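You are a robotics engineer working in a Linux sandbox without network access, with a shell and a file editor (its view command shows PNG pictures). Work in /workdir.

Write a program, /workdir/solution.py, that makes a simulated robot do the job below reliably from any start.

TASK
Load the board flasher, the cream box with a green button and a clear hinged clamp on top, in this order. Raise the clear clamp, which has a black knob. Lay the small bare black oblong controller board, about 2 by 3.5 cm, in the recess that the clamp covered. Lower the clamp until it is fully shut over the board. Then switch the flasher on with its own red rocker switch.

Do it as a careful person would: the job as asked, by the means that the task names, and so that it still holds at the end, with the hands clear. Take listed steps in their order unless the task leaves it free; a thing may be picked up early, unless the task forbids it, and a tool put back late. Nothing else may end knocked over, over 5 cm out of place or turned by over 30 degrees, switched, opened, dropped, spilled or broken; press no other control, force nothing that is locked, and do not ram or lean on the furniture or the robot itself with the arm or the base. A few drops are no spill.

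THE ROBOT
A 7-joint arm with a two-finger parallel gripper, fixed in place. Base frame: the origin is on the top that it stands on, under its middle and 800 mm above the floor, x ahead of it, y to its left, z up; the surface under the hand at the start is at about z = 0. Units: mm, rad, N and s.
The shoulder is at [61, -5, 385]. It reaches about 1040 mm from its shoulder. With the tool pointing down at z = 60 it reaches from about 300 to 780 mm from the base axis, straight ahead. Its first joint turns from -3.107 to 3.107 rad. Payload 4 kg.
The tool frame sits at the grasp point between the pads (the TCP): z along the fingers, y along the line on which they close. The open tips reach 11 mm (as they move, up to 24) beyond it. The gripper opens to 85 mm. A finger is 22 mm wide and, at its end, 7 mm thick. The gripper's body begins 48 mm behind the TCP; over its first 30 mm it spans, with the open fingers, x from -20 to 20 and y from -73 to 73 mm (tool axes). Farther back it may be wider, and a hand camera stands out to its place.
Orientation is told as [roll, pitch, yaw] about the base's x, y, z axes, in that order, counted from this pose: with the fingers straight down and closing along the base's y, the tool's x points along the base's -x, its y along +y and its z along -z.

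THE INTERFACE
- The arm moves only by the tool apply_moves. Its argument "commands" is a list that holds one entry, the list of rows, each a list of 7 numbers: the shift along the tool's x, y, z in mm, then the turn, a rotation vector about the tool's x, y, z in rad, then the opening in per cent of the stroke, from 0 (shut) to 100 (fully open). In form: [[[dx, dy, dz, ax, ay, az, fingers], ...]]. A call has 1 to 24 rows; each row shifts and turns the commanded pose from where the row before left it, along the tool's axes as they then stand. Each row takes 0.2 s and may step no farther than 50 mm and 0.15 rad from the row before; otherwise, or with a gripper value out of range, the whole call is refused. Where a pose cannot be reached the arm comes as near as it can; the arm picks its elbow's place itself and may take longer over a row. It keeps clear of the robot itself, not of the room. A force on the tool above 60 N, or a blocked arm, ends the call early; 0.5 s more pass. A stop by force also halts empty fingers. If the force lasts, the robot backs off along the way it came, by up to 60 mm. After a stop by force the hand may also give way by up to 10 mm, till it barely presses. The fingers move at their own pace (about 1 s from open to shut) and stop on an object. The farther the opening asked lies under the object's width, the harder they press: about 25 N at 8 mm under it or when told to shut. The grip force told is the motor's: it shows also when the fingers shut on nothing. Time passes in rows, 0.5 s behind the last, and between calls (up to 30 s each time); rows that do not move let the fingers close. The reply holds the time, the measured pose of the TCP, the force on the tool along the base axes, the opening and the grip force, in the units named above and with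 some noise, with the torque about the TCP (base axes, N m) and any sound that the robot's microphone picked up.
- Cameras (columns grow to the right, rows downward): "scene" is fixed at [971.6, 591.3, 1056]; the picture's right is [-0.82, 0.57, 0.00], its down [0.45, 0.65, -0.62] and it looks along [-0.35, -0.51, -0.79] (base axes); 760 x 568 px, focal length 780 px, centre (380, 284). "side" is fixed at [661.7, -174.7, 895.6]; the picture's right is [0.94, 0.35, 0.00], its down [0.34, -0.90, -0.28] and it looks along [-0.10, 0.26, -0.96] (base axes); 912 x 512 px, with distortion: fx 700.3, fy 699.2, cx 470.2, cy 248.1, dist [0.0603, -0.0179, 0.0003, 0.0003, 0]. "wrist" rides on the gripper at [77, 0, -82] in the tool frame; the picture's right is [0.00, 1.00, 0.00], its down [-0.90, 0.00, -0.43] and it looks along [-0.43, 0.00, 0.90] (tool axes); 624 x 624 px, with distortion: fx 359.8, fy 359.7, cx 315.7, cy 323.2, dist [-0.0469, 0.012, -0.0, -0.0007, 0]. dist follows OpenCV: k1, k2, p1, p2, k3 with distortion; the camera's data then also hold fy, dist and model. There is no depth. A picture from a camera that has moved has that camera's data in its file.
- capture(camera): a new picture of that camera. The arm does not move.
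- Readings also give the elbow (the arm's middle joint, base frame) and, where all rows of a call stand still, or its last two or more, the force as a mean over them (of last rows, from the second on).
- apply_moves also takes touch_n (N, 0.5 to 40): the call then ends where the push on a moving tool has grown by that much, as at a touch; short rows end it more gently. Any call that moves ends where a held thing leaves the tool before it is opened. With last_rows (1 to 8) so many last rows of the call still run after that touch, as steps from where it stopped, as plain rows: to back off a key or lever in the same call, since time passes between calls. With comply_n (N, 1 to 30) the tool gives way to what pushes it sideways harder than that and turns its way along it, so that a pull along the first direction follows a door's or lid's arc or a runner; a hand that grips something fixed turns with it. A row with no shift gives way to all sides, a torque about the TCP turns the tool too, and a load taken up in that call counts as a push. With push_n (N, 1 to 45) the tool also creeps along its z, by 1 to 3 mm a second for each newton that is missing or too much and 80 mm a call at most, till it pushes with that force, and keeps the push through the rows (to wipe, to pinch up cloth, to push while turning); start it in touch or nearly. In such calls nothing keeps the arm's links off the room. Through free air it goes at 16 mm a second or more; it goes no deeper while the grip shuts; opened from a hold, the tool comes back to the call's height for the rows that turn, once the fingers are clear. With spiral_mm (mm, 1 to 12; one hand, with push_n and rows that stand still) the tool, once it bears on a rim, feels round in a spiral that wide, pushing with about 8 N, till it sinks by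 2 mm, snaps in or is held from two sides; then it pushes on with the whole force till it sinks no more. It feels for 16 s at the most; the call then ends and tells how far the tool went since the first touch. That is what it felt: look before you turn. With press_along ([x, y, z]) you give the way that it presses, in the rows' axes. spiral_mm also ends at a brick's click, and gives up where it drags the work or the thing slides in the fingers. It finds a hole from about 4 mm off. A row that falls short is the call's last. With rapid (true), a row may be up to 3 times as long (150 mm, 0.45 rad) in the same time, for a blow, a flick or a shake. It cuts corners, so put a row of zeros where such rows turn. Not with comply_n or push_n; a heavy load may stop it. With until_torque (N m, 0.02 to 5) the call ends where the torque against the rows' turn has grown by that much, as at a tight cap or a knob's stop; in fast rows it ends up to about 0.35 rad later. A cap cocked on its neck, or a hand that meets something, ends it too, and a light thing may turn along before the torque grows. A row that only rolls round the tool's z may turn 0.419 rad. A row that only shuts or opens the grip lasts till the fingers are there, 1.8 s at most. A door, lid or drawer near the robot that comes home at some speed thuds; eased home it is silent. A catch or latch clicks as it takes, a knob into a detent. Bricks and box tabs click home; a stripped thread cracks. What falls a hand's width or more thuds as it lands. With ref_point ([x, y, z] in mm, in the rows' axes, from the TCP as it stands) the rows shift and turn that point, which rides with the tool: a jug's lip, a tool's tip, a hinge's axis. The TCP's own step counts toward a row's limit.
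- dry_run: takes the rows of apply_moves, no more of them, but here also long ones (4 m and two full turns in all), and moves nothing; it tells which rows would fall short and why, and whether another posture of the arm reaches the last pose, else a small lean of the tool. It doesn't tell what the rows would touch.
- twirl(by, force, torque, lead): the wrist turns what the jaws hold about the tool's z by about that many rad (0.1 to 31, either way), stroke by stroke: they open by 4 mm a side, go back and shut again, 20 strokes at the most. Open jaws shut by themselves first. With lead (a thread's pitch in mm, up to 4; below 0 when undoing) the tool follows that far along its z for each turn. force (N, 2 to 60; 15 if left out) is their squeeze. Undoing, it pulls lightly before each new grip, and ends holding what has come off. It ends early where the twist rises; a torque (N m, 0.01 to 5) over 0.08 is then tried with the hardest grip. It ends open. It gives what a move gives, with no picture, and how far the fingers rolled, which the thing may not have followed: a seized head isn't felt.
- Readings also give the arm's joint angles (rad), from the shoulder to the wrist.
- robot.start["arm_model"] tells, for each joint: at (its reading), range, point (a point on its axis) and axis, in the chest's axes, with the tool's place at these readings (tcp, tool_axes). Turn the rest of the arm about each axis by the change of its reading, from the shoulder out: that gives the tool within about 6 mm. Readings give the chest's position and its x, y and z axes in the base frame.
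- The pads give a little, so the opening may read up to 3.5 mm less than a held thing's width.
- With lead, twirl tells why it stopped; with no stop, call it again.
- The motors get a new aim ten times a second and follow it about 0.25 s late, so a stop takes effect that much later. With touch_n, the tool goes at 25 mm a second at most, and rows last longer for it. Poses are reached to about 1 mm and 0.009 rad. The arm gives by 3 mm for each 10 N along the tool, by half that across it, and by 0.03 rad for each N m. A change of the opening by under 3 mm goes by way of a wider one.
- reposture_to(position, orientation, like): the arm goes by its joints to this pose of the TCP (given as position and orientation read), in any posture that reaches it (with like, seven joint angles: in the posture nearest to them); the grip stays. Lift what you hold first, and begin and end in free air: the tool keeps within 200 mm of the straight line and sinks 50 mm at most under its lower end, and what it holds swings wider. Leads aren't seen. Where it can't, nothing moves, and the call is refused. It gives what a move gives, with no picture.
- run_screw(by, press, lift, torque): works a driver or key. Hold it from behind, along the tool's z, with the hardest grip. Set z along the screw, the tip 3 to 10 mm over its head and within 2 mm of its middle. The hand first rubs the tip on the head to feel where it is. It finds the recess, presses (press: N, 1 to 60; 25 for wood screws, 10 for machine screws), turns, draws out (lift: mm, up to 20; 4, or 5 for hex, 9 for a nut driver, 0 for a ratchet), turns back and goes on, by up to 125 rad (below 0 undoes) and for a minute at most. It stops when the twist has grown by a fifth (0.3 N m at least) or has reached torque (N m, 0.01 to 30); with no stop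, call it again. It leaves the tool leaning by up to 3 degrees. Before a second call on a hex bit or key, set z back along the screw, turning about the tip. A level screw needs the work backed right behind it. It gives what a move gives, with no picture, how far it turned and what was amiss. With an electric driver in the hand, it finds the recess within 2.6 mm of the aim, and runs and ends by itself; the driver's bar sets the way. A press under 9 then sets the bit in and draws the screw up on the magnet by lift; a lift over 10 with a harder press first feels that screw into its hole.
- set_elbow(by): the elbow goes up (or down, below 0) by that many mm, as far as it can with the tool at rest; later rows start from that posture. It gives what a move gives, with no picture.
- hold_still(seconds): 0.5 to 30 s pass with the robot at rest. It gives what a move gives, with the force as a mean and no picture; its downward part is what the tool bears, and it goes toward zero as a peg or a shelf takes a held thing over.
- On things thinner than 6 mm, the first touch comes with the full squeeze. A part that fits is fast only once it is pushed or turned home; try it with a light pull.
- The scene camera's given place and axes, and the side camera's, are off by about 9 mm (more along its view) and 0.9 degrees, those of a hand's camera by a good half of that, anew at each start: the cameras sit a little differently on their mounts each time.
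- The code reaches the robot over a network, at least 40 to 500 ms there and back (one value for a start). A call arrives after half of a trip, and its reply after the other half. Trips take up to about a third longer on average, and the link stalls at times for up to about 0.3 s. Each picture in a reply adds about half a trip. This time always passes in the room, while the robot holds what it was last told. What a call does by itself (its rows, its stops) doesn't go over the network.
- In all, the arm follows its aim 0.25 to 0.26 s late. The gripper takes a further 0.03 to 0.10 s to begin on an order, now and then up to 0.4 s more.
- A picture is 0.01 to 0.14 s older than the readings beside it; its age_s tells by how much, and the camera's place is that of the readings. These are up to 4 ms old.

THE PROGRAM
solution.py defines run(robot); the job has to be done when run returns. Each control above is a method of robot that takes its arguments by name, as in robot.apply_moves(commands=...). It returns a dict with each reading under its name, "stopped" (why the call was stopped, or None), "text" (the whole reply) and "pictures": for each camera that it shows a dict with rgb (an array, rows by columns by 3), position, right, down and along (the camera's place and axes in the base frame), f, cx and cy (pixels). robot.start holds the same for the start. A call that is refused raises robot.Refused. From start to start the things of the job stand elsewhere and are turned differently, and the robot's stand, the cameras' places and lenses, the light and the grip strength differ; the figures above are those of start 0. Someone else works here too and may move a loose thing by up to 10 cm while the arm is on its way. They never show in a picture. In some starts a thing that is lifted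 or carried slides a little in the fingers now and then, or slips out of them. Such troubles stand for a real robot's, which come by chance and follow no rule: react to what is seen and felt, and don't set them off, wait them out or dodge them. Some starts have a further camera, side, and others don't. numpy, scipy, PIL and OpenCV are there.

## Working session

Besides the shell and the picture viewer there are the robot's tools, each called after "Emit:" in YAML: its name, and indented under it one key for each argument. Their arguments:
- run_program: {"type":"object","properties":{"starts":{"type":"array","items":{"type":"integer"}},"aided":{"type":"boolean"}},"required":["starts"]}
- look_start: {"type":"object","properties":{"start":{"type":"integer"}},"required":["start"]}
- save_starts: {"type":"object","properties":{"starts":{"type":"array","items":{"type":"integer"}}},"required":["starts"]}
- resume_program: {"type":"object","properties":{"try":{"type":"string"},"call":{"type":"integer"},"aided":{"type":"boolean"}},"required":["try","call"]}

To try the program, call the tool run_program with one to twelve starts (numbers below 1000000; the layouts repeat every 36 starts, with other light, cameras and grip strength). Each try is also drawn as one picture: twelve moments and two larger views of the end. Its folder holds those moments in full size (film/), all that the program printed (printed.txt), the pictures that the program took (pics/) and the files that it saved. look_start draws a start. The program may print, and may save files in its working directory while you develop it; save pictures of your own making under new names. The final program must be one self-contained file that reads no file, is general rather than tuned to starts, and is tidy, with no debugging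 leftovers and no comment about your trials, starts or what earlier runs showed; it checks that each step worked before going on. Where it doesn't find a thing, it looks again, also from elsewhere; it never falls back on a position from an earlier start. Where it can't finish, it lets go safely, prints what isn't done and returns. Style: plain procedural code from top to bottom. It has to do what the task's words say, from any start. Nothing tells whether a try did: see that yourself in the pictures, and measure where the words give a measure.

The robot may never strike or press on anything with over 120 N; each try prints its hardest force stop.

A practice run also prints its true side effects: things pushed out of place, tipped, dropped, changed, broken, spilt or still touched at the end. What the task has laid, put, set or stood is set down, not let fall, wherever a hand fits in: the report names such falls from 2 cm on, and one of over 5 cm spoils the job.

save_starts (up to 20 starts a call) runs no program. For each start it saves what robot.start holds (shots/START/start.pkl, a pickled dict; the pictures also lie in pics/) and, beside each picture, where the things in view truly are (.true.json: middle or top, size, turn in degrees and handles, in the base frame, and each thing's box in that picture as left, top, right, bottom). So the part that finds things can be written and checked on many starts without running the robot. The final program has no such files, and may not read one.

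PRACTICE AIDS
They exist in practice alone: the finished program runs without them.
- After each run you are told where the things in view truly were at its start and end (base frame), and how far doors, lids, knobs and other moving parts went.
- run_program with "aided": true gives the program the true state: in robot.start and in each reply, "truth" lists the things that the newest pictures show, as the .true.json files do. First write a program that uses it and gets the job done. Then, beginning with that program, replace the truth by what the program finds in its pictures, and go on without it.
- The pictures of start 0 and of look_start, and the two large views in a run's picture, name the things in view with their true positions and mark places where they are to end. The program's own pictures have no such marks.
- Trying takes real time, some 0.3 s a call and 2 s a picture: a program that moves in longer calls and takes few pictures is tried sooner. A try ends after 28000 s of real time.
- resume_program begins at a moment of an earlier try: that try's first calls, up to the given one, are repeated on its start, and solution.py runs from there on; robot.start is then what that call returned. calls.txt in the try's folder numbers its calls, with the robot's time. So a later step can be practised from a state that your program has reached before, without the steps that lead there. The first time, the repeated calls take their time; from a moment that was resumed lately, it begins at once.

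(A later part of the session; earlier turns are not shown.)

Emit:
run_program:
  starts: [39,53,41,65,62,52,68,43,55,44,50,57]

```text
start 39: the program ran to its end; ended at 191 s after 85 calls; force stops 0; side effects: none; picture: runs/019_start39/film.png
truly, at the start (base frame, mm): flasher clamp middle [793.0, -4.0, 57.0], turned to -0.0 degrees (shut 0.0, open 105.0); controller board middle [480.0, 55.0, 9.0], turned -45.0 degrees; flasher nest top [794.0, -4.0, 45.0], turned 76.0 degrees; flasher switch middle [859.0, -46.0, 25.0], turned to -12.0 degrees (shut -12.0, open 12.0); sensor box lid middle [523.0, 200.0, 18.0], turned to 160.1 degrees (shut 0.0, open 182.0); wrapped holder board middle [452.0, 247.0, 7.0], turned -45.0 degrees; bag of screws middle [510.0, 311.0, 9.0], turned -45.0 degrees; sensor lens middle [479.0, 188.0, 12.0], turned -51.0 degrees; desk mat middle [442.0, 230.0, 3.0], turned -45.0 degrees; sensor chip middle [462.0, 175.0, 12.0], turned -50.0 degrees; bag of thumb boards middle [556.0, 270.0, 7.0], turned -45.0 degrees; bag of bearing balls middle [465.0, 361.0, 7.0], turned -45.0 degrees; sensor box middle [481.0, 167.0, 9.0], turned -51.0 degrees; round sensor board middle [489.0, 159.0, 11.0], turned -51.0 degrees; bag of rubber pads middle [390.0, 199.0, 7.0], turned -45.0 degrees; bag of diodes middle [599.0, 224.0, 9.0], turned -45.0 degrees
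truly, at the end (base frame, mm): flasher clamp middle [793.0, -5.0, 57.0], turned to -0.0 degrees (shut 0.0, open 105.0); controller board middle [793.0, -6.0, 48.0], turned 76.0 degrees; flasher nest top [793.0, -5.0, 45.0], turned 76.0 degrees; flasher switch middle [858.0, -48.0, 25.0], turned to 12.0 degrees (shut -12.0, open 12.0); label printer lid middle [982.0, -92.0, 82.0], turned to -0.0 degrees (shut 0.0, open 105.0); flash button middle [827.0, 43.0, 47.0], slid to -0.0 (shut 0.0, open 3.0); print button middle [949.0, -168.0, 80.0], slid to -0.0 (shut 0.0, open 3.0); label printer switch middle [883.0, -138.0, 31.0], turned to -12.0 degrees (shut -12.0, open 12.0); label printer middle [953.0, -122.0, 39.0], turned -45.0 degrees; board flasher middle [803.0, 13.0, 31.0], turned 76.0 degrees; trackball middle [785.0, -162.0, 21.0], turned -45.0 degrees; ball rest ring middle [785.0, -162.0, 4.0], turned -45.0 degrees; board flasher cord middle [859.0, 134.0, 17.0]; number keycap middle [864.0, -241.0, 22.0], turned -45.0 degrees; number keycap middle [884.0, -261.0, 22.0], turned -45.0 degrees; keycap sampler middle [884.0, -261.0, 9.0], turned -45.0 degrees
truly, parts that move: flasher clamp turns from 0 (shut) to 105 (open) degrees: -0 at the start, -0 to 104 on the way, -0 at the end; flasher switch turns from -12 (shut) to 12 (open) degrees: -12 at the start, -12 to 12 on the way, 12 at the end; sensor box lid turns from 0 (shut) to 182 (open) degrees: 160.1 at the start, 160.1 to 160.1 on the way, 160.1 at the end; flash button slides from 0 (shut) to 3 (open) mm: -0 at the start, -0 to -0 on the way, -0 at the end; label printer lid turns from 0 (shut) to 105 (open) degrees: -0 at the start, -0 to -0 on the way, -0 at the end; label printer switch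 turns from -12 (shut) to 12 (open) degrees: -12 at the start, -12 to -12 on the way, -12 at the end; print button slides from 0 (shut) to 3 (open) mm: -0 at the start, -0 to -0 on the way, -0 at the end; cable turns from -55 (shut) to 55 (open) degrees: 0 at the start, 0 to 0 on the way, 0 at the end
The board is clamped in the flasher and the flasher is on.

start 53: the program ran to its end; ended at 174 s after 85 calls; force stops 0; side effects: none; picture: runs/019_start53/film.png
truly, at the start (base frame, mm): flasher clamp middle [803.0, 117.0, 57.0], turned to -0.0 degrees (shut 0.0, open 105.0); controller board middle [454.0, 21.0, 8.0], turned 118.0 degrees; flasher nest top [803.0, 117.0, 45.0], turned 70.0 degrees; flasher switch middle [863.0, 68.0, 25.0], turned to -12.0 degrees (shut -12.0, open 12.0); cable middle [521.0, 10.0, 6.0], turned to 0.0 degrees (shut -55.0, open 55.0); white ribbon cable middle [503.0, 28.0, 6.0], turned -45.0 degrees; cable middle [566.0, 54.0, 6.0], turned to 0.0 degrees (shut -55.0, open 55.0); white ribbon cable middle [548.0, 71.0, 6.0], turned -45.0 degrees; cable middle [486.0, 46.0, 6.0], turned to -0.0 degrees (shut -55.0, open 55.0); cable middle [530.0, 88.0, 6.0], turned to -0.0 degrees (shut -55.0, open 55.0); cable middle [468.0, 64.0, 6.0], turned to 0.0 degrees (shut -55.0, open 55.0); cable middle [512.0, 105.0, 6.0], turned to -0.0 degrees (shut -55.0, open 55.0); cable middle [606.0, 92.0, 6.0], turned to 0.0 degrees (shut -55.0, open 55.0); white ribbon cable middle [588.0, 110.0, 6.0], turned -45.0 degrees; rainbow ribbon cable middle [480.0, 108.0, 5.0], turned -45.0 degrees; cable middle [457.0, 89.0, 5.0], turned to 0.0 degrees (shut -55.0, open 55.0)
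truly, at the end (base frame, mm): flasher clamp middle [800.0, 117.0, 57.0], turned to -0.0 degrees (shut 0.0, open 105.0); controller board middle [801.0, 116.0, 48.0], turned 69.0 degrees; flasher nest top [801.0, 116.0, 45.0], turned 69.0 degrees; flasher switch middle [860.0, 67.0, 25.0], turned to 12.0 degrees (shut -12.0, open 12.0); flash button middle [839.0, 160.0, 47.0], slid to -0.0 (shut 0.0, open 3.0); board flasher middle [813.0, 133.0, 31.0], turned 69.0 degrees; board flasher plug middle [1002.0, 182.0, 88.0], turned -45.0 degrees; label printer lid middle [982.0, -92.0, 82.0], turned to -0.0 degrees (shut 0.0, open 105.0); board flasher cord middle [864.0, 203.0, 25.0]; label printer middle [953.0, -122.0, 39.0], turned -45.0 degrees; print button middle [949.0, -168.0, 80.0], slid to -0.0 (shut 0.0, open 3.0); label printer cord middle [1084.0, 2.0, 13.0]; label printer plug middle [1143.0, 41.0, 88.0], turned -45.0 degrees; trackball middle [785.0, -162.0, 21.0], turned -45.0 degrees; ball rest ring middle [785.0, -162.0, 4.0], turned -45.0 degrees; bag of audio jacks middle [647.0, 175.0, 8.0], turned -45.0 degrees
truly, parts that move: flasher clamp turns from 0 (shut) to 105 (open) degrees: -0 at the start, -0 to 100.4 on the way, -0 at the end; flasher switch turns from -12 (shut) to 12 (open) degrees: -12 at the start, -12 to 12 on the way, 12 at the end; cable turns from -55 (shut) to 55 (open) degrees: 0 at the start, 0 to 0 on the way, 0 at the end; cable turns from -55 (shut) to 55 (open) degrees: 0 at the start, 0 to 0 on the way, 0 at the end; cable turns from -55 (shut) to 55 (open) degrees: -0 at the start, -0 to -0 on the way, -0 at the end; cable turns from -55 (shut) to 55 (open) degrees: -0 at the start, -0 to -0 on the way, -0 at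 the end; cable turns from -55 (shut) to 55 (open) degrees: 0 at the start, 0 to 0.2 on the way, -0 at the end; cable turns from -55 (shut) to 55 (open) degrees: -0 at the start, -0 to -0 on the way, -0 at the end
The board is clamped in the flasher and the flasher is on.

start 41: the program ran to its end; ended at 185 s after 93 calls; force stops 0; side effects: none; picture: runs/019_start41/film.png
truly, at the start (base frame, mm): flasher clamp middle [846.0, 85.0, 57.0], turned to -0.0 degrees (shut 0.0, open 105.0); controller board middle [535.0, -63.0, 7.0], turned 23.0 degrees; flasher nest top [846.0, 85.0, 45.0], turned -60.0 degrees; flasher switch middle [770.0, 69.0, 25.0], turned to -12.0 degrees (shut -12.0, open 12.0); bag with audio cable middle [359.0, 257.0, 11.0], turned -45.0 degrees; led board middle [184.0, 410.0, 2.0], turned -41.0 degrees; reflow plate dial middle [247.0, 493.0, 28.0], turned to 0.0 degrees (shut 0.0, open 180.0); led board middle [148.0, 375.0, 2.0], turned -50.0 degrees; wrapped plate board middle [436.0, 382.0, 6.0], turned -45.0 degrees; wrapped left keyboard case middle [218.0, 127.0, 27.0], turned -45.0 degrees; bag of rubber pads middle [426.0, 164.0, 7.0], turned -45.0 degrees; flattened mat sleeve middle [413.0, 154.0, 0.0], turned -45.0 degrees; trackball cup middle [374.0, 112.0, 16.0], turned -45.0 degrees; bag of bearing balls middle [501.0, 326.0, 7.0], turned -45.0 degrees; leg middle [77.0, 266.0, 4.0], turned to -0.0 degrees (shut 0.0, open 4.0); wrapped holder board middle [487.0, 211.0, 7.0], turned -45.0 degrees
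truly, at the end (base frame, mm): flasher clamp middle [850.0, 86.0, 57.0], turned to -0.0 degrees (shut 0.0, open 105.0); controller board middle [849.0, 85.0, 48.0], turned -58.0 degrees; flasher nest top [849.0, 85.0, 45.0], turned -58.0 degrees; flasher switch middle [774.0, 68.0, 25.0], turned to 12.0 degrees (shut -12.0, open 12.0); flash button middle [861.0, 28.0, 47.0], slid to -0.0 (shut 0.0, open 3.0); board flasher middle [856.0, 66.0, 31.0], turned -58.0 degrees; bag of audio jacks middle [682.0, 139.0, 8.0], turned -45.0 degrees; cable middle [641.0, 56.0, 6.0], turned to 0.0 degrees (shut -55.0, open 55.0); white ribbon cable middle [624.0, 75.0, 6.0], turned -45.0 degrees; cable middle [607.0, 92.0, 6.0], turned to -0.0 degrees (shut -55.0, open 55.0); cable middle [601.0, 18.0, 6.0], turned to 0.0 degrees (shut -55.0, open 55.0); white ribbon cable middle [583.0, 36.0, 6.0], turned -45.0 degrees; cable middle [590.0, 111.0, 6.0], turned to -0.0 degrees (shut -55.0, open 55.0); bag of diodes middle [635.0, 188.0, 9.0], turned -45.0 degrees; cable middle [565.0, 52.0, 6.0], turned to -0.0 degrees (shut -55.0, open 55.0); cable middle [581.0, 130.0, 5.0], turned to -0.0 degrees (shut -55.0, open 55.0)
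truly, parts that move: flasher clamp turns from 0 (shut) to 105 (open) degrees: -0 at the start, -0 to 92.4 on the way, -0 at the end; flasher switch turns from -12 (shut) to 12 (open) degrees: -12 at the start, -12 to 12 on the way, 12 at the end; reflow plate dial turns from 0 (shut) to 180 (open) degrees: 0 at the start, 0 to 0 on the way, 0 at the end; leg turns from 0 (shut) to 4 (open) degrees: -0 at the start, -0 to -0 on the way, -0 at the end; flash button slides from 0 (shut) to 3 (open) mm: -0 at the start, -0 to -0 on the way, -0 at the end; cable turns from -55 (shut) to 55 (open) degrees: 0 at the start, 0 to 0 on the way, 0 at the end; cable turns from -55 (shut) to 55 (open) degrees: -0 at the start, -0 to -0 on the way, -0 at the end; cable turns from -55 (shut) to 55 (open) degrees: 0 at the start, 0 to 0 on the way, 0 at the end
The board is clamped in the flasher and the flasher is on.

start 65: the program ran to its end; ended at 184 s after 91 calls; force stops 0; side effects: none; picture: runs/019_start65/film.png
truly, at the start (base frame, mm): flasher clamp middle [839.0, -23.0, 57.0], turned to -0.0 degrees (shut 0.0, open 105.0); controller board middle [513.0, 17.0, 9.0], turned 32.0 degrees; flasher nest top [839.0, -24.0, 45.0], turned 41.0 degrees; flasher switch middle [868.0, -95.0, 25.0], turned to -12.0 degrees (shut -12.0, open 12.0); test key a middle [562.0, -242.0, 44.0], slid to -0.0 (shut 0.0, open 4.0); test key s middle [581.0, -261.0, 44.0], slid to -0.0 (shut 0.0, open 4.0); test key d middle [601.0, -281.0, 44.0], slid to -0.0 (shut 0.0, open 4.0); key tester switch middle [539.0, -256.0, 21.0], turned to -12.0 degrees (shut -12.0, open 12.0); test key f middle [621.0, -301.0, 44.0], slid to -0.0 (shut 0.0, open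 4.0); key tester middle [610.0, -252.0, 20.0], turned -45.0 degrees; cross screwdriver middle [537.0, -184.0, 15.0], turned 43.0 degrees; block battery middle [662.0, -250.0, 31.0], turned -45.0 degrees; brown key switch middle [647.0, -388.0, 12.0], turned -39.0 degrees; brown key switch middle [664.0, -376.0, 12.0], turned -169.0 degrees; brown key switch middle [652.0, -412.0, 12.0], turned 133.0 degrees; red key switch middle [682.0, -366.0, 12.0], turned 112.0 degrees
truly, at the end (base frame, mm): flasher clamp middle [835.0, -22.0, 57.0], turned to -0.0 degrees (shut 0.0, open 105.0); controller board middle [836.0, -23.0, 48.0], turned 39.0 degrees; flasher nest top [836.0, -22.0, 45.0], turned 38.0 degrees; flasher switch middle [862.0, -95.0, 25.0], turned to 12.0 degrees (shut -12.0, open 12.0); label printer switch middle [919.0, -173.0, 31.0], turned to -12.0 degrees (shut -12.0, open 12.0); flash button middle [891.0, -4.0, 47.0], slid to -0.0 (shut 0.0, open 3.0); print button middle [984.0, -203.0, 80.0], slid to -0.0 (shut 0.0, open 3.0); label printer lid middle [1018.0, -127.0, 82.0], turned to -0.0 degrees (shut 0.0, open 105.0); board flasher middle [855.0, -14.0, 31.0], turned 38.0 degrees; trackball middle [820.0, -198.0, 21.0], turned -45.0 degrees; label printer middle [988.0, -157.0, 39.0], turned -45.0 degrees; ball rest ring middle [820.0, -198.0, 4.0], turned -45.0 degrees; number keycap middle [900.0, -277.0, 22.0], turned -45.0 degrees; case screw middle [796.0, -266.0, 7.0], turned 25.0 degrees; number keycap middle [919.0, -297.0, 22.0], turned -45.0 degrees; case screw middle [802.0, -282.0, 7.0], turned 101.0 degrees
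truly, parts that move: flasher clamp turns from 0 (shut) to 105 (open) degrees: -0 at the start, -0 to 101.5 on the way, -0 at the end; flasher switch turns from -12 (shut) to 12 (open) degrees: -12 at the start, -12 to 12 on the way, 12 at the end; test key a slides from 0 (shut) to 4 (open) mm: -0 at the start, -0 to -0 on the way, -0 at the end; test key s slides from 0 (shut) to 4 (open) mm: -0 at the start, -0 to -0 on the way, -0 at the end; test key d slides from 0 (shut) to 4 (open) mm: -0 at the start, -0 to -0 on the way, -0 at the end; key tester switch turns from -12 (shut) to 12 (open) degrees: -12 at the start, -12 to -12 on the way, -12 at the end; test key f slides from 0 (shut) to 4 (open) mm: -0 at the start, -0 to -0 on the way, -0 at the end; cable turns from -55 (shut) to 55 (open) degrees: 0 at the start, 0 to 0 on the way, 0 at the end
The board is clamped in the flasher and the flasher is on.

start 62: the program ran to its end; ended at 180 s after 85 calls; force stops 0; side effects: none; picture: runs/019_start62/film.png
truly, at the start (base frame, mm): flasher clamp middle [803.0, -3.0, 57.0], turned to -0.0 degrees (shut 0.0, open 105.0); controller board middle [502.0, -35.0, 7.0], turned -45.0 degrees; flasher nest top [802.0, -3.0, 45.0], turned -90.0 degrees; flasher switch middle [729.0, 22.0, 25.0], turned to -12.0 degrees (shut -12.0, open 12.0); bag with audio cable middle [359.0, 257.0, 11.0], turned -45.0 degrees; wrapped plate board middle [436.0, 382.0, 6.0], turned -45.0 degrees; reflow plate dial middle [247.0, 493.0, 28.0], turned to 0.0 degrees (shut 0.0, open 180.0); led board middle [184.0, 410.0, 2.0], turned -41.0 degrees; bag of bearing balls middle [501.0, 326.0, 7.0], turned -45.0 degrees; led board middle [148.0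, 375.0, 2.0], turned -50.0 degrees; bag of rubber pads middle [426.0, 164.0, 7.0], turned -45.0 degrees; wrapped left keyboard case middle [218.0, 127.0, 27.0], turned -45.0 degrees; flattened mat sleeve middle [413.0, 154.0, 0.0], turned -45.0 degrees; wrapped holder board middle [487.0, 211.0, 7.0], turned -45.0 degrees; desk mat middle [477.0, 194.0, 3.0], turned -45.0 degrees; trackball cup middle [374.0, 112.0, 16.0], turned -45.0 degrees
truly, at the end (base frame, mm): flasher clamp middle [803.0, -3.0, 57.0], turned to -0.0 degrees (shut 0.0, open 105.0); controller board middle [801.0, -3.0, 48.0], turned -89.0 degrees; flasher nest top [802.0, -3.0, 45.0], turned -89.0 degrees; flasher switch middle [728.0, 21.0, 25.0], turned to 12.0 degrees (shut -12.0, open 12.0); flash button middle [782.0, -58.0, 47.0], slid to -0.0 (shut 0.0, open 3.0); board flasher middle [797.0, -23.0, 31.0], turned -89.0 degrees; cable middle [641.0, 56.0, 6.0], turned to 0.0 degrees (shut -55.0, open 55.0); white ribbon cable middle [624.0, 75.0, 6.0], turned -45.0 degrees; cable middle [601.0, 18.0, 6.0], turned to 0.0 degrees (shut -55.0, open 55.0); bag of audio jacks middle [682.0, 139.0, 8.0], turned -45.0 degrees; white ribbon cable middle [583.0, 36.0, 6.0], turned -45.0 degrees; cable middle [607.0, 92.0, 6.0], turned to -0.0 degrees (shut -55.0, open 55.0); cable middle [565.0, 52.0, 6.0], turned to -0.0 degrees (shut -55.0, open 55.0); cable middle [590.0, 111.0, 6.0], turned to -0.0 degrees (shut -55.0, open 55.0); cable middle [556.0, -25.0, 6.0], turned to 0.0 degrees (shut -55.0, open 55.0); cable middle [547.0, 70.0, 6.0], turned to -0.0 degrees (shut -55.0, open 55.0)
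truly, parts that move: flasher clamp turns from 0 (shut) to 105 (open) degrees: -0 at the start, -0 to 101.9 on the way, -0 at the end; flasher switch turns from -12 (shut) to 12 (open) degrees: -12 at the start, -12 to 12 on the way, 12 at the end; reflow plate dial turns from 0 (shut) to 180 (open) degrees: 0 at the start, 0 to 0 on the way, 0 at the end; flash button slides from 0 (shut) to 3 (open) mm: -0 at the start, -0 to -0 on the way, -0 at the end; cable turns from -55 (shut) to 55 (open) degrees: 0 at the start, 0 to 0 on the way, 0 at the end; cable turns from -55 (shut) to 55 (open) degrees: 0 at the start, 0 to 0 on the way, 0 at the end; cable turns from -55 (shut) to 55 (open) degrees: -0 at the start, -0 to -0 on the way, -0 at the end; label printer switch turns from -12 (shut) to 12 (open) degrees: -12 at the start, -12 to -12 on the way, -12 at the end
The board is clamped in the flasher and the flasher is on.

start 52: the program ran to its end; ended at 156 s after 81 calls; force stops 0; side effects: none; picture: runs/019_start52/film.png
truly, at the start (base frame, mm): flasher clamp middle [413.0, 608.0, 58.0], turned to -0.0 degrees (shut 0.0, open 105.0); controller board middle [157.0, 370.0, 9.0], turned -159.0 degrees; flasher nest top [413.0, 609.0, 46.0], turned -172.0 degrees; flasher switch middle [428.0, 685.0, 26.0], turned to -12.0 degrees (shut -12.0, open 12.0); sensor box lid middle [78.0, 511.0, 18.0], turned to 160.1 degrees (shut 0.0, open 182.0); round sensor board middle [84.0, 458.0, 11.0], turned -6.0 degrees; cable middle [118.0, 473.0, 5.0], turned to -0.0 degrees (shut -55.0, open 55.0); cable middle [139.0, 495.0, 6.0], turned to -0.0 degrees (shut -55.0, open 55.0); cable middle [137.0, 436.0, 6.0], turned to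 -0.0 degrees (shut -55.0, open 55.0); cable middle [116.0, 444.0, 5.0], turned to -0.0 degrees (shut -55.0, open 55.0); cable middle [164.0, 494.0, 6.0], turned to -0.0 degrees (shut -55.0, open 55.0); cable middle [119.0, 502.0, 5.0], turned to -0.0 degrees (shut -55.0, open 55.0); cable middle [163.0, 437.0, 6.0], turned to -0.0 degrees (shut -55.0, open 55.0); sensor box middle [72.0, 458.0, 9.0], turned -6.0 degrees; sensor lens middle [56.0, 472.0, 12.0], turned -6.0 degrees; sensor chip middle [53.0, 451.0, 12.0], turned -5.0 degrees
truly, at the end (base frame, mm): flasher clamp middle [413.0, 608.0, 58.0], turned to -0.0 degrees (shut 0.0, open 105.0); controller board middle [413.0, 609.0, 49.0], turned -172.0 degrees; flasher nest top [413.0, 609.0, 46.0], turned -172.0 degrees; flasher switch middle [428.0, 685.0, 26.0], turned to 12.0 degrees (shut -12.0, open 12.0); board flasher plug middle [430.0, 837.0, 88.0], turned 0.0 degrees; flash button middle [355.0, 621.0, 48.0], slid to -0.0 (shut 0.0, open 3.0); board flasher cord middle [412.0, 675.0, 13.0]; board flasher middle [392.0, 611.0, 31.0], turned -172.0 degrees; label printer lid middle [610.0, 629.0, 82.0], turned to -0.0 degrees (shut 0.0, open 105.0); label printer plug middle [630.0, 837.0, 88.0], turned 0.0 degrees; label printer middle [610.0, 587.0, 39.0], turned 0.0 degrees; label printer cord middle [615.0, 768.0, 13.0]; label printer switch middle [572.0, 527.0, 31.0], turned to -12.0 degrees (shut -12.0, open 12.0); print button middle [640.0, 552.0, 80.0], slid to -0.0 (shut 0.0, open 3.0); bag of audio jacks middle [184.0, 581.0, 8.0], turned 0.0 degrees; trackball middle [520.0, 440.0, 21.0], turned 0.0 degrees
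truly, parts that move: flasher clamp turns from 0 (shut) to 105 (open) degrees: -0 at the start, -0 to 105 on the way, -0 at the end; flasher switch turns from -12 (shut) to 12 (open) degrees: -12 at the start, -12 to 12 on the way, 12 at the end; sensor box lid turns from 0 (shut) to 182 (open) degrees: 160.1 at the start, 160.1 to 160.1 on the way, 160.1 at the end; cable turns from -55 (shut) to 55 (open) degrees: -0 at the start, -0 to -0 on the way, -0 at the end; cable turns from -55 (shut) to 55 (open) degrees: -0 at the start, -0 to -0 on the way, -0 at the end; cable turns from -55 (shut) to 55 (open) degrees: -0 at the start, -0 to -0 on the way, -0 at the end; cable turns from -55 (shut) to 55 (open) degrees: -0 at the start, -0 to -0 on the way, -0 at the end; cable turns from -55 (shut) to 55 (open) degrees: -0 at the start, -0 to -0 on the way, -0 at the end
The board is clamped in the flasher and the flasher is on.

start 68: the program ran to its end; ended at 225 s after 90 calls; force stops 0; side effects: none; picture: runs/019_start68/film.png
truly, at the start (base frame, mm): flasher clamp middle [634.0, -278.0, 57.0], turned to -0.0 degrees (shut 0.0, open 105.0); controller board middle [580.0, 54.0, 9.0], turned -85.0 degrees; flasher nest top [635.0, -279.0, 46.0], turned 56.0 degrees; flasher switch middle [682.0, -340.0, 25.0], turned to -12.0 degrees (shut -12.0, open 12.0); white ribbon cable middle [559.0, 28.0, 6.0], turned -135.0 degrees; cable middle [576.0, 45.0, 6.0], turned to -0.0 degrees (shut -55.0, open 55.0); cable middle [540.0, 10.0, 6.0], turned to 0.0 degrees (shut -55.0, open 55.0); cable middle [594.0, 62.0, 6.0], turned to 0.0 degrees (shut -55.0, open 55.0); cable middle [601.0, 96.0, 5.0], turned to 0.0 degrees (shut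 -55.0, open 55.0); cable middle [582.0, 118.0, 5.0], turned to 0.0 degrees (shut -55.0, open 55.0); cable middle [620.0, 73.0, 5.0], turned to 0.0 degrees (shut -55.0, open 55.0); white ribbon cable middle [601.0, -17.0, 6.0], turned -135.0 degrees; cable middle [618.0, 0.0, 6.0], turned to -0.0 degrees (shut -55.0, open 55.0); cable middle [584.0, -36.0, 6.0], turned to 0.0 degrees (shut -55.0, open 55.0); rainbow ribbon cable middle [638.0, 50.0, 5.0], turned -135.0 degrees; cable middle [635.0, 19.0, 6.0], turned to -0.0 degrees (shut -55.0, open 55.0)
truly, at the end (base frame, mm): flasher clamp middle [633.0, -279.0, 57.0], turned to -0.0 degrees (shut 0.0, open 105.0); controller board middle [634.0, -280.0, 48.0], turned 58.0 degrees; flasher nest top [634.0, -280.0, 46.0], turned 58.0 degrees; flasher switch middle [683.0, -340.0, 26.0], turned to 12.0 degrees (shut -12.0, open 12.0); board flasher plug middle [712.0, -472.0, 88.0], turned -135.0 degrees; flash button middle [680.0, -244.0, 48.0], slid to -0.0 (shut 0.0, open 3.0); board flasher cord middle [639.0, -335.0, 12.0]; board flasher middle [649.0, -266.0, 31.0], turned 58.0 degrees; bag of audio jacks middle [705.0, -116.0, 8.0], turned -135.0 degrees; label printer lid middle [438.0, -452.0, 82.0], turned to -0.0 degrees (shut 0.0, open 105.0); label printer plug middle [571.0, -613.0, 88.0], turned -135.0 degrees; label printer cord middle [532.0, -554.0, 13.0]; label printer middle [408.0, -422.0, 39.0], turned -135.0 degrees; bag of diodes middle [754.0, -69.0, 9.0], turned -135.0 degrees; cable middle [622.0, -75.0, 6.0], turned to 0.0 degrees (shut -55.0, open 55.0); white ribbon cable middle [640.0, -58.0, 6.0], turned -135.0 degrees
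truly, parts that move: flasher clamp turns from 0 (shut) to 105 (open) degrees: -0 at the start, -0 to 105 on the way, -0 at the end; flasher switch turns from -12 (shut) to 12 (open) degrees: -12 at the start, -12 to 12 on the way, 12 at the end; cable turns from -55 (shut) to 55 (open) degrees: -0 at the start, -0.1 to -0 on the way, -0 at the end; cable turns from -55 (shut) to 55 (open) degrees: 0 at the start, 0 to 0 on the way, 0 at the end; cable turns from -55 (shut) to 55 (open) degrees: 0 at the start, 0 to 0 on the way, 0 at the end; cable turns from -55 (shut) to 55 (open) degrees: 0 at the start, 0 to 0 on the way, 0 at the end; cable turns from -55 (shut) to 55 (open) degrees: 0 at the start, 0 to 0 on the way, 0 at the end; cable turns from -55 (shut) to 55 (open) degrees: 0 at the start, 0 to 0 on the way, 0 at the end
Setback: stopped in row 12: the arm was blocked; the commanded pose is now the measured one
The board is clamped in the flasher and the flasher is on.

start 43: the program ran to its end; ended at 174 s after 87 calls; force stops 0; side effects: none; picture: runs/019_start43/film.png
truly, at the start (base frame, mm): flasher clamp middle [796.0, -11.0, 57.0], turned to -0.0 degrees (shut 0.0, open 105.0); controller board middle [507.0, -33.0, 8.0], turned 145.0 degrees; flasher nest top [797.0, -12.0, 45.0], turned 37.0 degrees; flasher switch middle [821.0, -85.0, 25.0], turned to -12.0 degrees (shut -12.0, open 12.0); test key a middle [597.0, -277.0, 44.0], slid to -0.0 (shut 0.0, open 4.0); key tester switch middle [574.0, -291.0, 21.0], turned to -12.0 degrees (shut -12.0, open 12.0); test key s middle [617.0, -297.0, 44.0], slid to -0.0 (shut 0.0, open 4.0); test key d middle [637.0, -317.0, 44.0], slid to -0.0 (shut 0.0,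 open 4.0); cross screwdriver middle [573.0, -219.0, 15.0], turned 43.0 degrees; test key f middle [656.0, -336.0, 44.0], slid to -0.0 (shut 0.0, open 4.0); key tester middle [646.0, -288.0, 20.0], turned -45.0 degrees; wrapped base plate middle [451.0, -111.0, 9.0], turned -45.0 degrees; block battery middle [697.0, -286.0, 31.0], turned -45.0 degrees; brown key switch middle [682.0, -424.0, 12.0], turned -39.0 degrees; brown key switch middle [687.0, -448.0, 12.0], turned 133.0 degrees; brown key switch middle [699.0, -411.0, 12.0], turned -169.0 degrees
truly, at the end (base frame, mm): flasher clamp middle [796.0, -12.0, 57.0], turned to -0.0 degrees (shut 0.0, open 105.0); controller board middle [796.0, -13.0, 48.0], turned 37.0 degrees; flasher nest top [796.0, -13.0, 45.0], turned 37.0 degrees; flasher switch middle [821.0, -86.0, 25.0], turned to 12.0 degrees (shut -12.0, open 12.0); flash button middle [852.0, 4.0, 47.0], slid to -0.0 (shut 0.0, open 3.0); board flasher middle [815.0, -5.0, 31.0], turned 37.0 degrees; trackball middle [856.0, -233.0, 21.0], turned -45.0 degrees; ball rest ring middle [856.0, -233.0, 4.0], turned -45.0 degrees; label printer switch middle [954.0, -208.0, 31.0], turned to -12.0 degrees (shut -12.0, open 12.0); keycap puller middle [722.0, -220.0, 8.0], turned -37.0 degrees; label printer lid middle [1053.0, -163.0, 82.0], turned to -0.0 degrees (shut 0.0, open 105.0); print button middle [1020.0, -239.0, 80.0], slid to -0.0 (shut 0.0, open 3.0); label printer middle [1023.0, -193.0, 39.0], turned -45.0 degrees; case screw middle [831.0, -302.0, 7.0], turned 25.0 degrees; cable middle [677.0, 22.0, 6.0], turned to 0.0 degrees (shut -55.0, open 55.0); block battery middle [697.0, -286.0, 31.0], turned -45.0 degrees
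truly, parts that move: flasher clamp turns from 0 (shut) to 105 (open) degrees: -0 at the start, -0 to 105 on the way, -0 at the end; flasher switch turns from -12 (shut) to 12 (open) degrees: -12 at the start, -12 to 12 on the way, 12 at the end; test key a slides from 0 (shut) to 4 (open) mm: -0 at the start, -0 to -0 on the way, -0 at the end; key tester switch turns from -12 (shut) to 12 (open) degrees: -12 at the start, -12 to -12 on the way, -12 at the end; test key s slides from 0 (shut) to 4 (open) mm: -0 at the start, -0 to -0 on the way, -0 at the end; test key d slides from 0 (shut) to 4 (open) mm: -0 at the start, -0 to -0 on the way, -0 at the end; test key f slides from 0 (shut) to 4 (open) mm: -0 at the start, -0 to -0 on the way, -0 at the end; cable turns from -55 (shut) to 55 (open) degrees: 0 at the start, 0 to 0 on the way, 0 at the end
The board is clamped in the flasher and the flasher is on.

start 55: the program ran to its end; ended at 176 s after 89 calls; force stops 0; side effects: none; picture: runs/019_start55/film.png
truly, at the start (base frame, mm): flasher clamp middle [825.0, 16.0, 57.0], turned to -0.0 degrees (shut 0.0, open 105.0); controller board middle [543.0, 0.0, 8.0], turned -30.0 degrees; flasher nest top [824.0, 15.0, 45.0], turned -20.0 degrees; flasher switch middle [776.0, -46.0, 25.0], turned to -12.0 degrees (shut -12.0, open 12.0); sensor box lid middle [523.0, 200.0, 18.0], turned to 160.1 degrees (shut 0.0, open 182.0); sensor chip middle [462.0, 175.0, 12.0], turned -50.0 degrees; sensor lens middle [479.0, 188.0, 12.0], turned -51.0 degrees; round sensor board middle [489.0, 159.0, 11.0], turned -51.0 degrees; sensor box middle [481.0, 167.0, 9.0], turned -51.0 degrees; controller box lid middle [442.0, 135.0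, 8.0], turned to 180.3 degrees (shut 0.0, open 182.0); cable middle [503.0, 126.0, 5.0], turned to -0.0 degrees (shut -55.0, open 55.0); cable middle [524.0, 145.0, 5.0], turned to -0.0 degrees (shut -55.0, open 55.0); wrapped holder board middle [452.0, 247.0, 7.0], turned -45.0 degrees; rainbow ribbon cable middle [480.0, 108.0, 5.0], turned -45.0 degrees; desk mat middle [442.0, 230.0, 3.0], turned -45.0 degrees; cable middle [545.0, 165.0, 5.0], turned to -0.0 degrees (shut -55.0, open 55.0)
truly, at the end (base frame, mm): flasher clamp middle [823.0, 13.0, 57.0], turned to -0.0 degrees (shut 0.0, open 105.0); controller board middle [823.0, 12.0, 48.0], turned -18.0 degrees; flasher nest top [823.0, 12.0, 45.0], turned -18.0 degrees; flasher switch middle [777.0, -50.0, 25.0], turned to 12.0 degrees (shut -12.0, open 12.0); flash button middle [869.0, -24.0, 47.0], slid to -0.0 (shut 0.0, open 3.0); trackball middle [785.0, -162.0, 21.0], turned -45.0 degrees; board flasher middle [840.0, 1.0, 31.0], turned -18.0 degrees; label printer switch middle [883.0, -138.0, 31.0], turned to -12.0 degrees (shut -12.0, open 12.0); ball rest ring middle [785.0, -162.0, 4.0], turned -45.0 degrees; print button middle [949.0, -168.0, 80.0], slid to -0.0 (shut 0.0, open 3.0); keycap puller middle [651.0, -149.0, 8.0], turned -37.0 degrees; label printer lid middle [982.0, -92.0, 82.0], turned to -0.0 degrees (shut 0.0, open 105.0); case screw middle [760.0, -231.0, 7.0], turned 25.0 degrees; label printer middle [953.0, -122.0, 39.0], turned -45.0 degrees; case screw middle [767.0, -246.0, 7.0], turned 101.0 degrees; brass insert middle [777.0, -249.0, 7.0], turned -127.0 degrees
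truly, parts that move: flasher clamp turns from 0 (shut) to 105 (open) degrees: -0 at the start, -0 to 103.8 on the way, -0 at the end; flasher switch turns from -12 (shut) to 12 (open) degrees: -12 at the start, -12 to 12 on the way, 12 at the end; sensor box lid turns from 0 (shut) to 182 (open) degrees: 160.1 at the start, 160.1 to 160.1 on the way, 160.1 at the end; controller box lid turns from 0 (shut) to 182 (open) degrees: 180.3 at the start, 180.3 to 180.3 on the way, 180.3 at the end; cable turns from -55 (shut) to 55 (open) degrees: -0 at the start, -0 to -0 on the way, -0 at the end; cable turns from -55 (shut) to 55 (open) degrees: -0 at the start, -0 to -0 on the way, -0 at the end; cable turns from -55 (shut) to 55 (open) degrees: -0 at the start, -0 to -0 on the way, -0 at the end; flash button slides from 0 (shut) to 3 (open) mm: -0 at the start, -0 to -0 on the way, -0 at the end
The board is clamped in the flasher and the flasher is on.

start 44: the program ran to its end; ended at 236 s after 101 calls; force stops 0; side effects: none; picture: runs/019_start44/film.png
truly, at the start (base frame, mm): flasher clamp middle [842.0, 87.0, 57.0], turned to -0.0 degrees (shut 0.0, open 105.0); controller board middle [547.0, -71.0, 7.0], turned 128.0 degrees; flasher nest top [842.0, 86.0, 45.0], turned -31.0 degrees; flasher switch middle [783.0, 36.0, 25.0], turned to -12.0 degrees (shut -12.0, open 12.0); test key a middle [561.0, -242.0, 44.0], slid to -0.0 (shut 0.0, open 4.0); test key s middle [581.0, -262.0, 44.0], slid to -0.0 (shut 0.0, open 4.0); key tester switch middle [538.0, -256.0, 21.0], turned to -12.0 degrees (shut -12.0, open 12.0); test key d middle [601.0, -281.0, 44.0], slid to -0.0 (shut 0.0, open 4.0); test key f middle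 [621.0, -301.0, 44.0], slid to -0.0 (shut 0.0, open 4.0); key tester middle [610.0, -252.0, 20.0], turned -45.0 degrees; cross screwdriver middle [537.0, -184.0, 15.0], turned 43.0 degrees; brown key switch middle [647.0, -389.0, 12.0], turned -39.0 degrees; block battery middle [662.0, -251.0, 31.0], turned -45.0 degrees; brown key switch middle [652.0, -413.0, 12.0], turned 133.0 degrees; brown key switch middle [663.0, -376.0, 12.0], turned -169.0 degrees; brown key switch middle [668.0, -399.0, 12.0], turned 160.0 degrees
truly, at the end (base frame, mm): flasher clamp middle [842.0, 87.0, 57.0], turned to -0.0 degrees (shut 0.0, open 105.0); controller board middle [842.0, 86.0, 48.0], turned -30.0 degrees; flasher nest top [842.0, 86.0, 45.0], turned -31.0 degrees; flasher switch middle [783.0, 36.0, 25.0], turned to 12.0 degrees (shut -12.0, open 12.0); flash button middle [879.0, 41.0, 47.0], slid to -0.0 (shut 0.0, open 3.0); board flasher middle [856.0, 72.0, 31.0], turned -31.0 degrees; cable middle [641.0, 56.0, 6.0], turned to 0.0 degrees (shut -55.0, open 55.0); bag of audio jacks middle [682.0, 139.0, 8.0], turned -45.0 degrees; white ribbon cable middle [624.0, 75.0, 6.0], turned -45.0 degrees; cable middle [602.0, 18.0, 6.0], turned to 0.0 degrees (shut -55.0, open 55.0); cable middle [607.0, 92.0, 6.0], turned to -0.0 degrees (shut -55.0, open 55.0); white ribbon cable middle [583.0, 36.0, 6.0], turned -45.0 degrees; cable middle [590.0, 111.0, 6.0], turned to -0.0 degrees (shut -55.0, open 55.0); trackball middle [820.0, -198.0, 21.0], turned -45.0 degrees; cable middle [565.0, 52.0, 6.0], turned to -0.0 degrees (shut -55.0, open 55.0); keycap puller middle [686.0, -185.0, 8.0], turned -37.0 degrees
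truly, parts that move: flasher clamp turns from 0 (shut) to 105 (open) degrees: -0 at the start, -0 to 93.1 on the way, -0 at the end; flasher switch turns from -12 (shut) to 12 (open) degrees: -12 at the start, -12 to 12 on the way, 12 at the end; test key a slides from 0 (shut) to 4 (open) mm: -0 at the start, -0 to -0 on the way, -0 at the end; test key s slides from 0 (shut) to 4 (open) mm: -0 at the start, -0 to -0 on the way, -0 at the end; key tester switch turns from -12 (shut) to 12 (open) degrees: -12 at the start, -12 to -12 on the way, -12 at the end; test key d slides from 0 (shut) to 4 (open) mm: -0 at the start, -0 to -0 on the way, -0 at the end; test key f slides from 0 (shut) to 4 (open) mm: -0 at the start, -0 to -0 on the way, -0 at the end; cable turns from -55 (shut) to 55 (open) degrees: 0 at the start, 0 to 0 on the way, 0 at the end
Setback: stopped in row 10: the held thing left the tool; the commanded pose is now the measured one
The board is clamped in the flasher and the flasher is on.

start 50: the program ran to its end; ended at 746 s after 294 calls; force stops 0; side effects: none; picture: runs/019_start50/film.png
truly, at the start (base frame, mm): flasher clamp middle [760.0, -11.0, 57.0], turned to -0.0 degrees (shut 0.0, open 105.0); controller board middle [487.0, -10.0, 7.0], turned -146.0 degrees; flasher nest top [760.0, -11.0, 45.0], turned 53.0 degrees; flasher switch middle [804.0, -75.0, 25.0], turned to -12.0 degrees (shut -12.0, open 12.0); sensor box lid middle [523.0, 200.0, 18.0], turned to 160.1 degrees (shut 0.0, open 182.0); round sensor board middle [489.0, 159.0, 11.0], turned -51.0 degrees; sensor lens middle [479.0, 188.0, 12.0], turned -51.0 degrees; sensor chip middle [462.0, 175.0, 12.0], turned -50.0 degrees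; sensor box middle [481.0, 167.0, 9.0], turned -51.0 degrees; cable middle [524.0, 145.0, 5.0], turned to -0.0 degrees (shut -55.0, open 55.0); cable middle [545.0, 165.0, 5.0], turned to -0.0 degrees (shut -55.0, open 55.0); cable middle [554.0, 146.0, 6.0], turned to -0.0 degrees (shut -55.0, open 55.0); cable middle [503.0, 126.0, 5.0], turned to -0.0 degrees (shut -55.0, open 55.0); cable middle [512.0, 105.0, 6.0], turned to -0.0 degrees (shut -55.0, open 55.0); cable middle [572.0, 128.0, 6.0], turned to -0.0 degrees (shut -55.0, open 55.0); rainbow ribbon cable middle [480.0, 108.0, 5.0], turned -45.0 degrees
truly, at the end (base frame, mm): flasher clamp middle [757.0, -9.0, 57.0], turned to -0.0 degrees (shut 0.0, open 105.0); controller board middle [758.0, -10.0, 48.0], turned 53.0 degrees; flasher nest top [758.0, -10.0, 45.0], turned 52.0 degrees; flasher switch middle [801.0, -74.0, 25.0], turned to 12.0 degrees (shut -12.0, open 12.0); label printer switch middle [883.0, -138.0, 31.0], turned to -12.0 degrees (shut -12.0, open 12.0); flash button middle [807.0, 21.0, 47.0], slid to -0.0 (shut 0.0, open 3.0); trackball middle [785.0, -162.0, 21.0], turned -45.0 degrees; board flasher middle [774.0, 3.0, 31.0], turned 52.0 degrees; print button middle [949.0, -168.0, 80.0], slid to -0.0 (shut 0.0, open 3.0); label printer lid middle [982.0, -92.0, 82.0], turned to -0.0 degrees (shut 0.0, open 105.0); ball rest ring middle [785.0, -162.0, 4.0], turned -45.0 degrees; label printer middle [953.0, -122.0, 39.0], turned -45.0 degrees; number keycap middle [864.0, -241.0, 22.0], turned -45.0 degrees; case screw middle [760.0, -231.0, 7.0], turned 25.0 degrees; brass insert middle [777.0, -249.0, 7.0], turned -127.0 degrees; case screw middle [767.0, -246.0, 7.0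], turned 101.0 degrees
truly, parts that move: flasher clamp turns from 0 (shut) to 105 (open) degrees: -0 at the start, -0 to 102.2 on the way, -0 at the end; flasher switch turns from -12 (shut) to 12 (open) degrees: -12 at the start, -12 to 12 on the way, 12 at the end; sensor box lid turns from 0 (shut) to 182 (open) degrees: 160.1 at the start, 160.1 to 160.1 on the way, 160.1 at the end; cable turns from -55 (shut) to 55 (open) degrees: -0 at the start, -0 to -0 on the way, -0 at the end; cable turns from -55 (shut) to 55 (open) degrees: -0 at the start, -0 to -0 on the way, -0 at the end; cable turns from -55 (shut) to 55 (open) degrees: -0 at the start, -0 to -0 on the way, -0 at the end; cable turns from -55 (shut) to 55 (open) degrees: -0 at the start, -0 to -0 on the way, -0 at the end; cable turns from -55 (shut) to 55 (open) degrees: -0 at the start, -0 to -0 on the way, -0 at the end
Setback: stopped in row 7: the held thing left the tool; the commanded pose is now the measured one
Setback: stopped in row 11: the held thing left the tool; the commanded pose is now the measured one
Setback: stopped in row 15: the held thing left the tool; the commanded pose is now the measured one
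Setback: the board had to be put right first
Setback: the board is not in the fingers
Setback: the board is not in the fingers
Setback: the board had to be put right first
Setback: the board had to be put right first
Setback: stopped in row 15: the held thing left the tool; the commanded pose is now the measured one
Setback: the clamp is not shut
The board is clamped in the flasher and the flasher is on.

start 57: the program ran to its end; ended at 554 s after 214 calls; force stops 0; side effects: none; picture: runs/019_start57/film.png
truly, at the start (base frame, mm): flasher clamp middle [719.0, 8.0, 57.0], turned to -0.0 degrees (shut 0.0, open 105.0); controller board middle [499.0, -21.0, 7.0], turned -138.0 degrees; flasher nest top [719.0, 7.0, 45.0], turned 1.0 degrees; flasher switch middle [696.0, -67.0, 25.0], turned to -12.0 degrees (shut -12.0, open 12.0); cable middle [566.0, 54.0, 6.0], turned to 0.0 degrees (shut -55.0, open 55.0); cable middle [606.0, 92.0, 6.0], turned to 0.0 degrees (shut -55.0, open 55.0); white ribbon cable middle [548.0, 71.0, 6.0], turned -45.0 degrees; white ribbon cable middle [588.0, 110.0, 6.0], turned -45.0 degrees; cable middle [530.0, 88.0, 6.0], turned to -0.0 degrees (shut -55.0, open 55.0); cable middle [572.0, 128.0, 6.0], turned to -0.0 degrees (shut -55.0, open 55.0); cable middle [512.0, 105.0, 6.0], turned to -0.0 degrees (shut -55.0, open 55.0); cable middle [554.0, 146.0, 6.0], turned to -0.0 degrees (shut -55.0, open 55.0); cable middle [521.0, 10.0, 6.0], turned to 0.0 degrees (shut -55.0, open 55.0); cable middle [524.0, 145.0, 5.0], turned to -0.0 degrees (shut -55.0, open 55.0); white ribbon cable middle [503.0, 28.0, 6.0], turned -45.0 degrees; cable middle [503.0, 126.0, 5.0], turned to -0.0 degrees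 (shut -55.0, open 55.0)
truly, at the end (base frame, mm): flasher clamp middle [717.0, 61.0, 95.0], turned to 105.0 degrees (shut 0.0, open 105.0); controller board middle [656.0, -4.0, 1.0], turned 29.0 degrees; flasher nest top [719.0, 8.0, 45.0], turned 2.0 degrees; flasher switch middle [697.0, -66.0, 25.0], turned to -12.0 degrees (shut -12.0, open 12.0); cable middle [566.0, 54.0, 6.0], turned to 0.0 degrees (shut -55.0, open 55.0); board flasher middle [739.0, 3.0, 31.0], turned 2.0 degrees; cable middle [606.0, 92.0, 6.0], turned to 0.0 degrees (shut -55.0, open 55.0); cable middle [521.0, 10.0, 6.0], turned to 0.0 degrees (shut -55.0, open 55.0); flash button middle [775.0, -11.0, 47.0], slid to -0.0 (shut 0.0, open 3.0); white ribbon cable middle [548.0, 71.0, 6.0], turned -45.0 degrees; white ribbon cable middle [588.0, 110.0, 6.0], turned -45.0 degrees; white ribbon cable middle [503.0, 28.0, 6.0], turned -45.0 degrees; cable middle [530.0, 88.0, 6.0], turned to -0.0 degrees (shut -55.0, open 55.0); cable middle [572.0, 128.0, 6.0], turned to -0.0 degrees (shut -55.0, open 55.0); keycap puller middle [651.0, -149.0, 8.0], turned -37.0 degrees; cable middle [486.0, 46.0, 6.0], turned to -0.0 degrees (shut -55.0, open 55.0)
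truly, parts that move: flasher clamp turns from 0 (shut) to 105 (open) degrees: -0 at the start, -0 to 105 on the way, 105 at the end; flasher switch turns from -12 (shut) to 12 (open) degrees: -12 at the start, -12 to -12 on the way, -12 at the end; cable turns from -55 (shut) to 55 (open) degrees: 0 at the start, 0 to 0 on the way, 0 at the end; cable turns from -55 (shut) to 55 (open) degrees: 0 at the start, 0 to 0 on the way, 0 at the end; cable turns from -55 (shut) to 55 (open) degrees: -0 at the start, -0 to -0 on the way, -0 at the end; cable turns from -55 (shut) to 55 (open) degrees: -0 at the start, -0 to -0 on the way, -0 at the end; cable turns from -55 (shut) to 55 (open) degrees: -0 at the start, -0 to -0 on the way, -0 at the end; cable turns from -55 (shut) to 55 (open) degrees: -0 at the start, -0 to -0 on the way, -0 at the end
Setback: stopped in row 8: the held thing left the tool; the commanded pose is now the measured one
Setback: the board is not in the fingers
Setback: the board is not in the fingers
Setback: the board had to be put right first
Setback: the board had to be put right first
Setback: the board had to be put right first
Setback: the board had to be put right first
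Setback: the board had to be put right first
Setback: the board had to be put right first
Setback: the board had to be put right first
Setback: the board had to be put right first
Setback: the board had to be put right first
Setback: the board had to be put right first
Setback: the board had to be put right first
Setback: the board had to be put right first
Not done: laying the board in the recess, shutting the clamp, switching the flasher on
```

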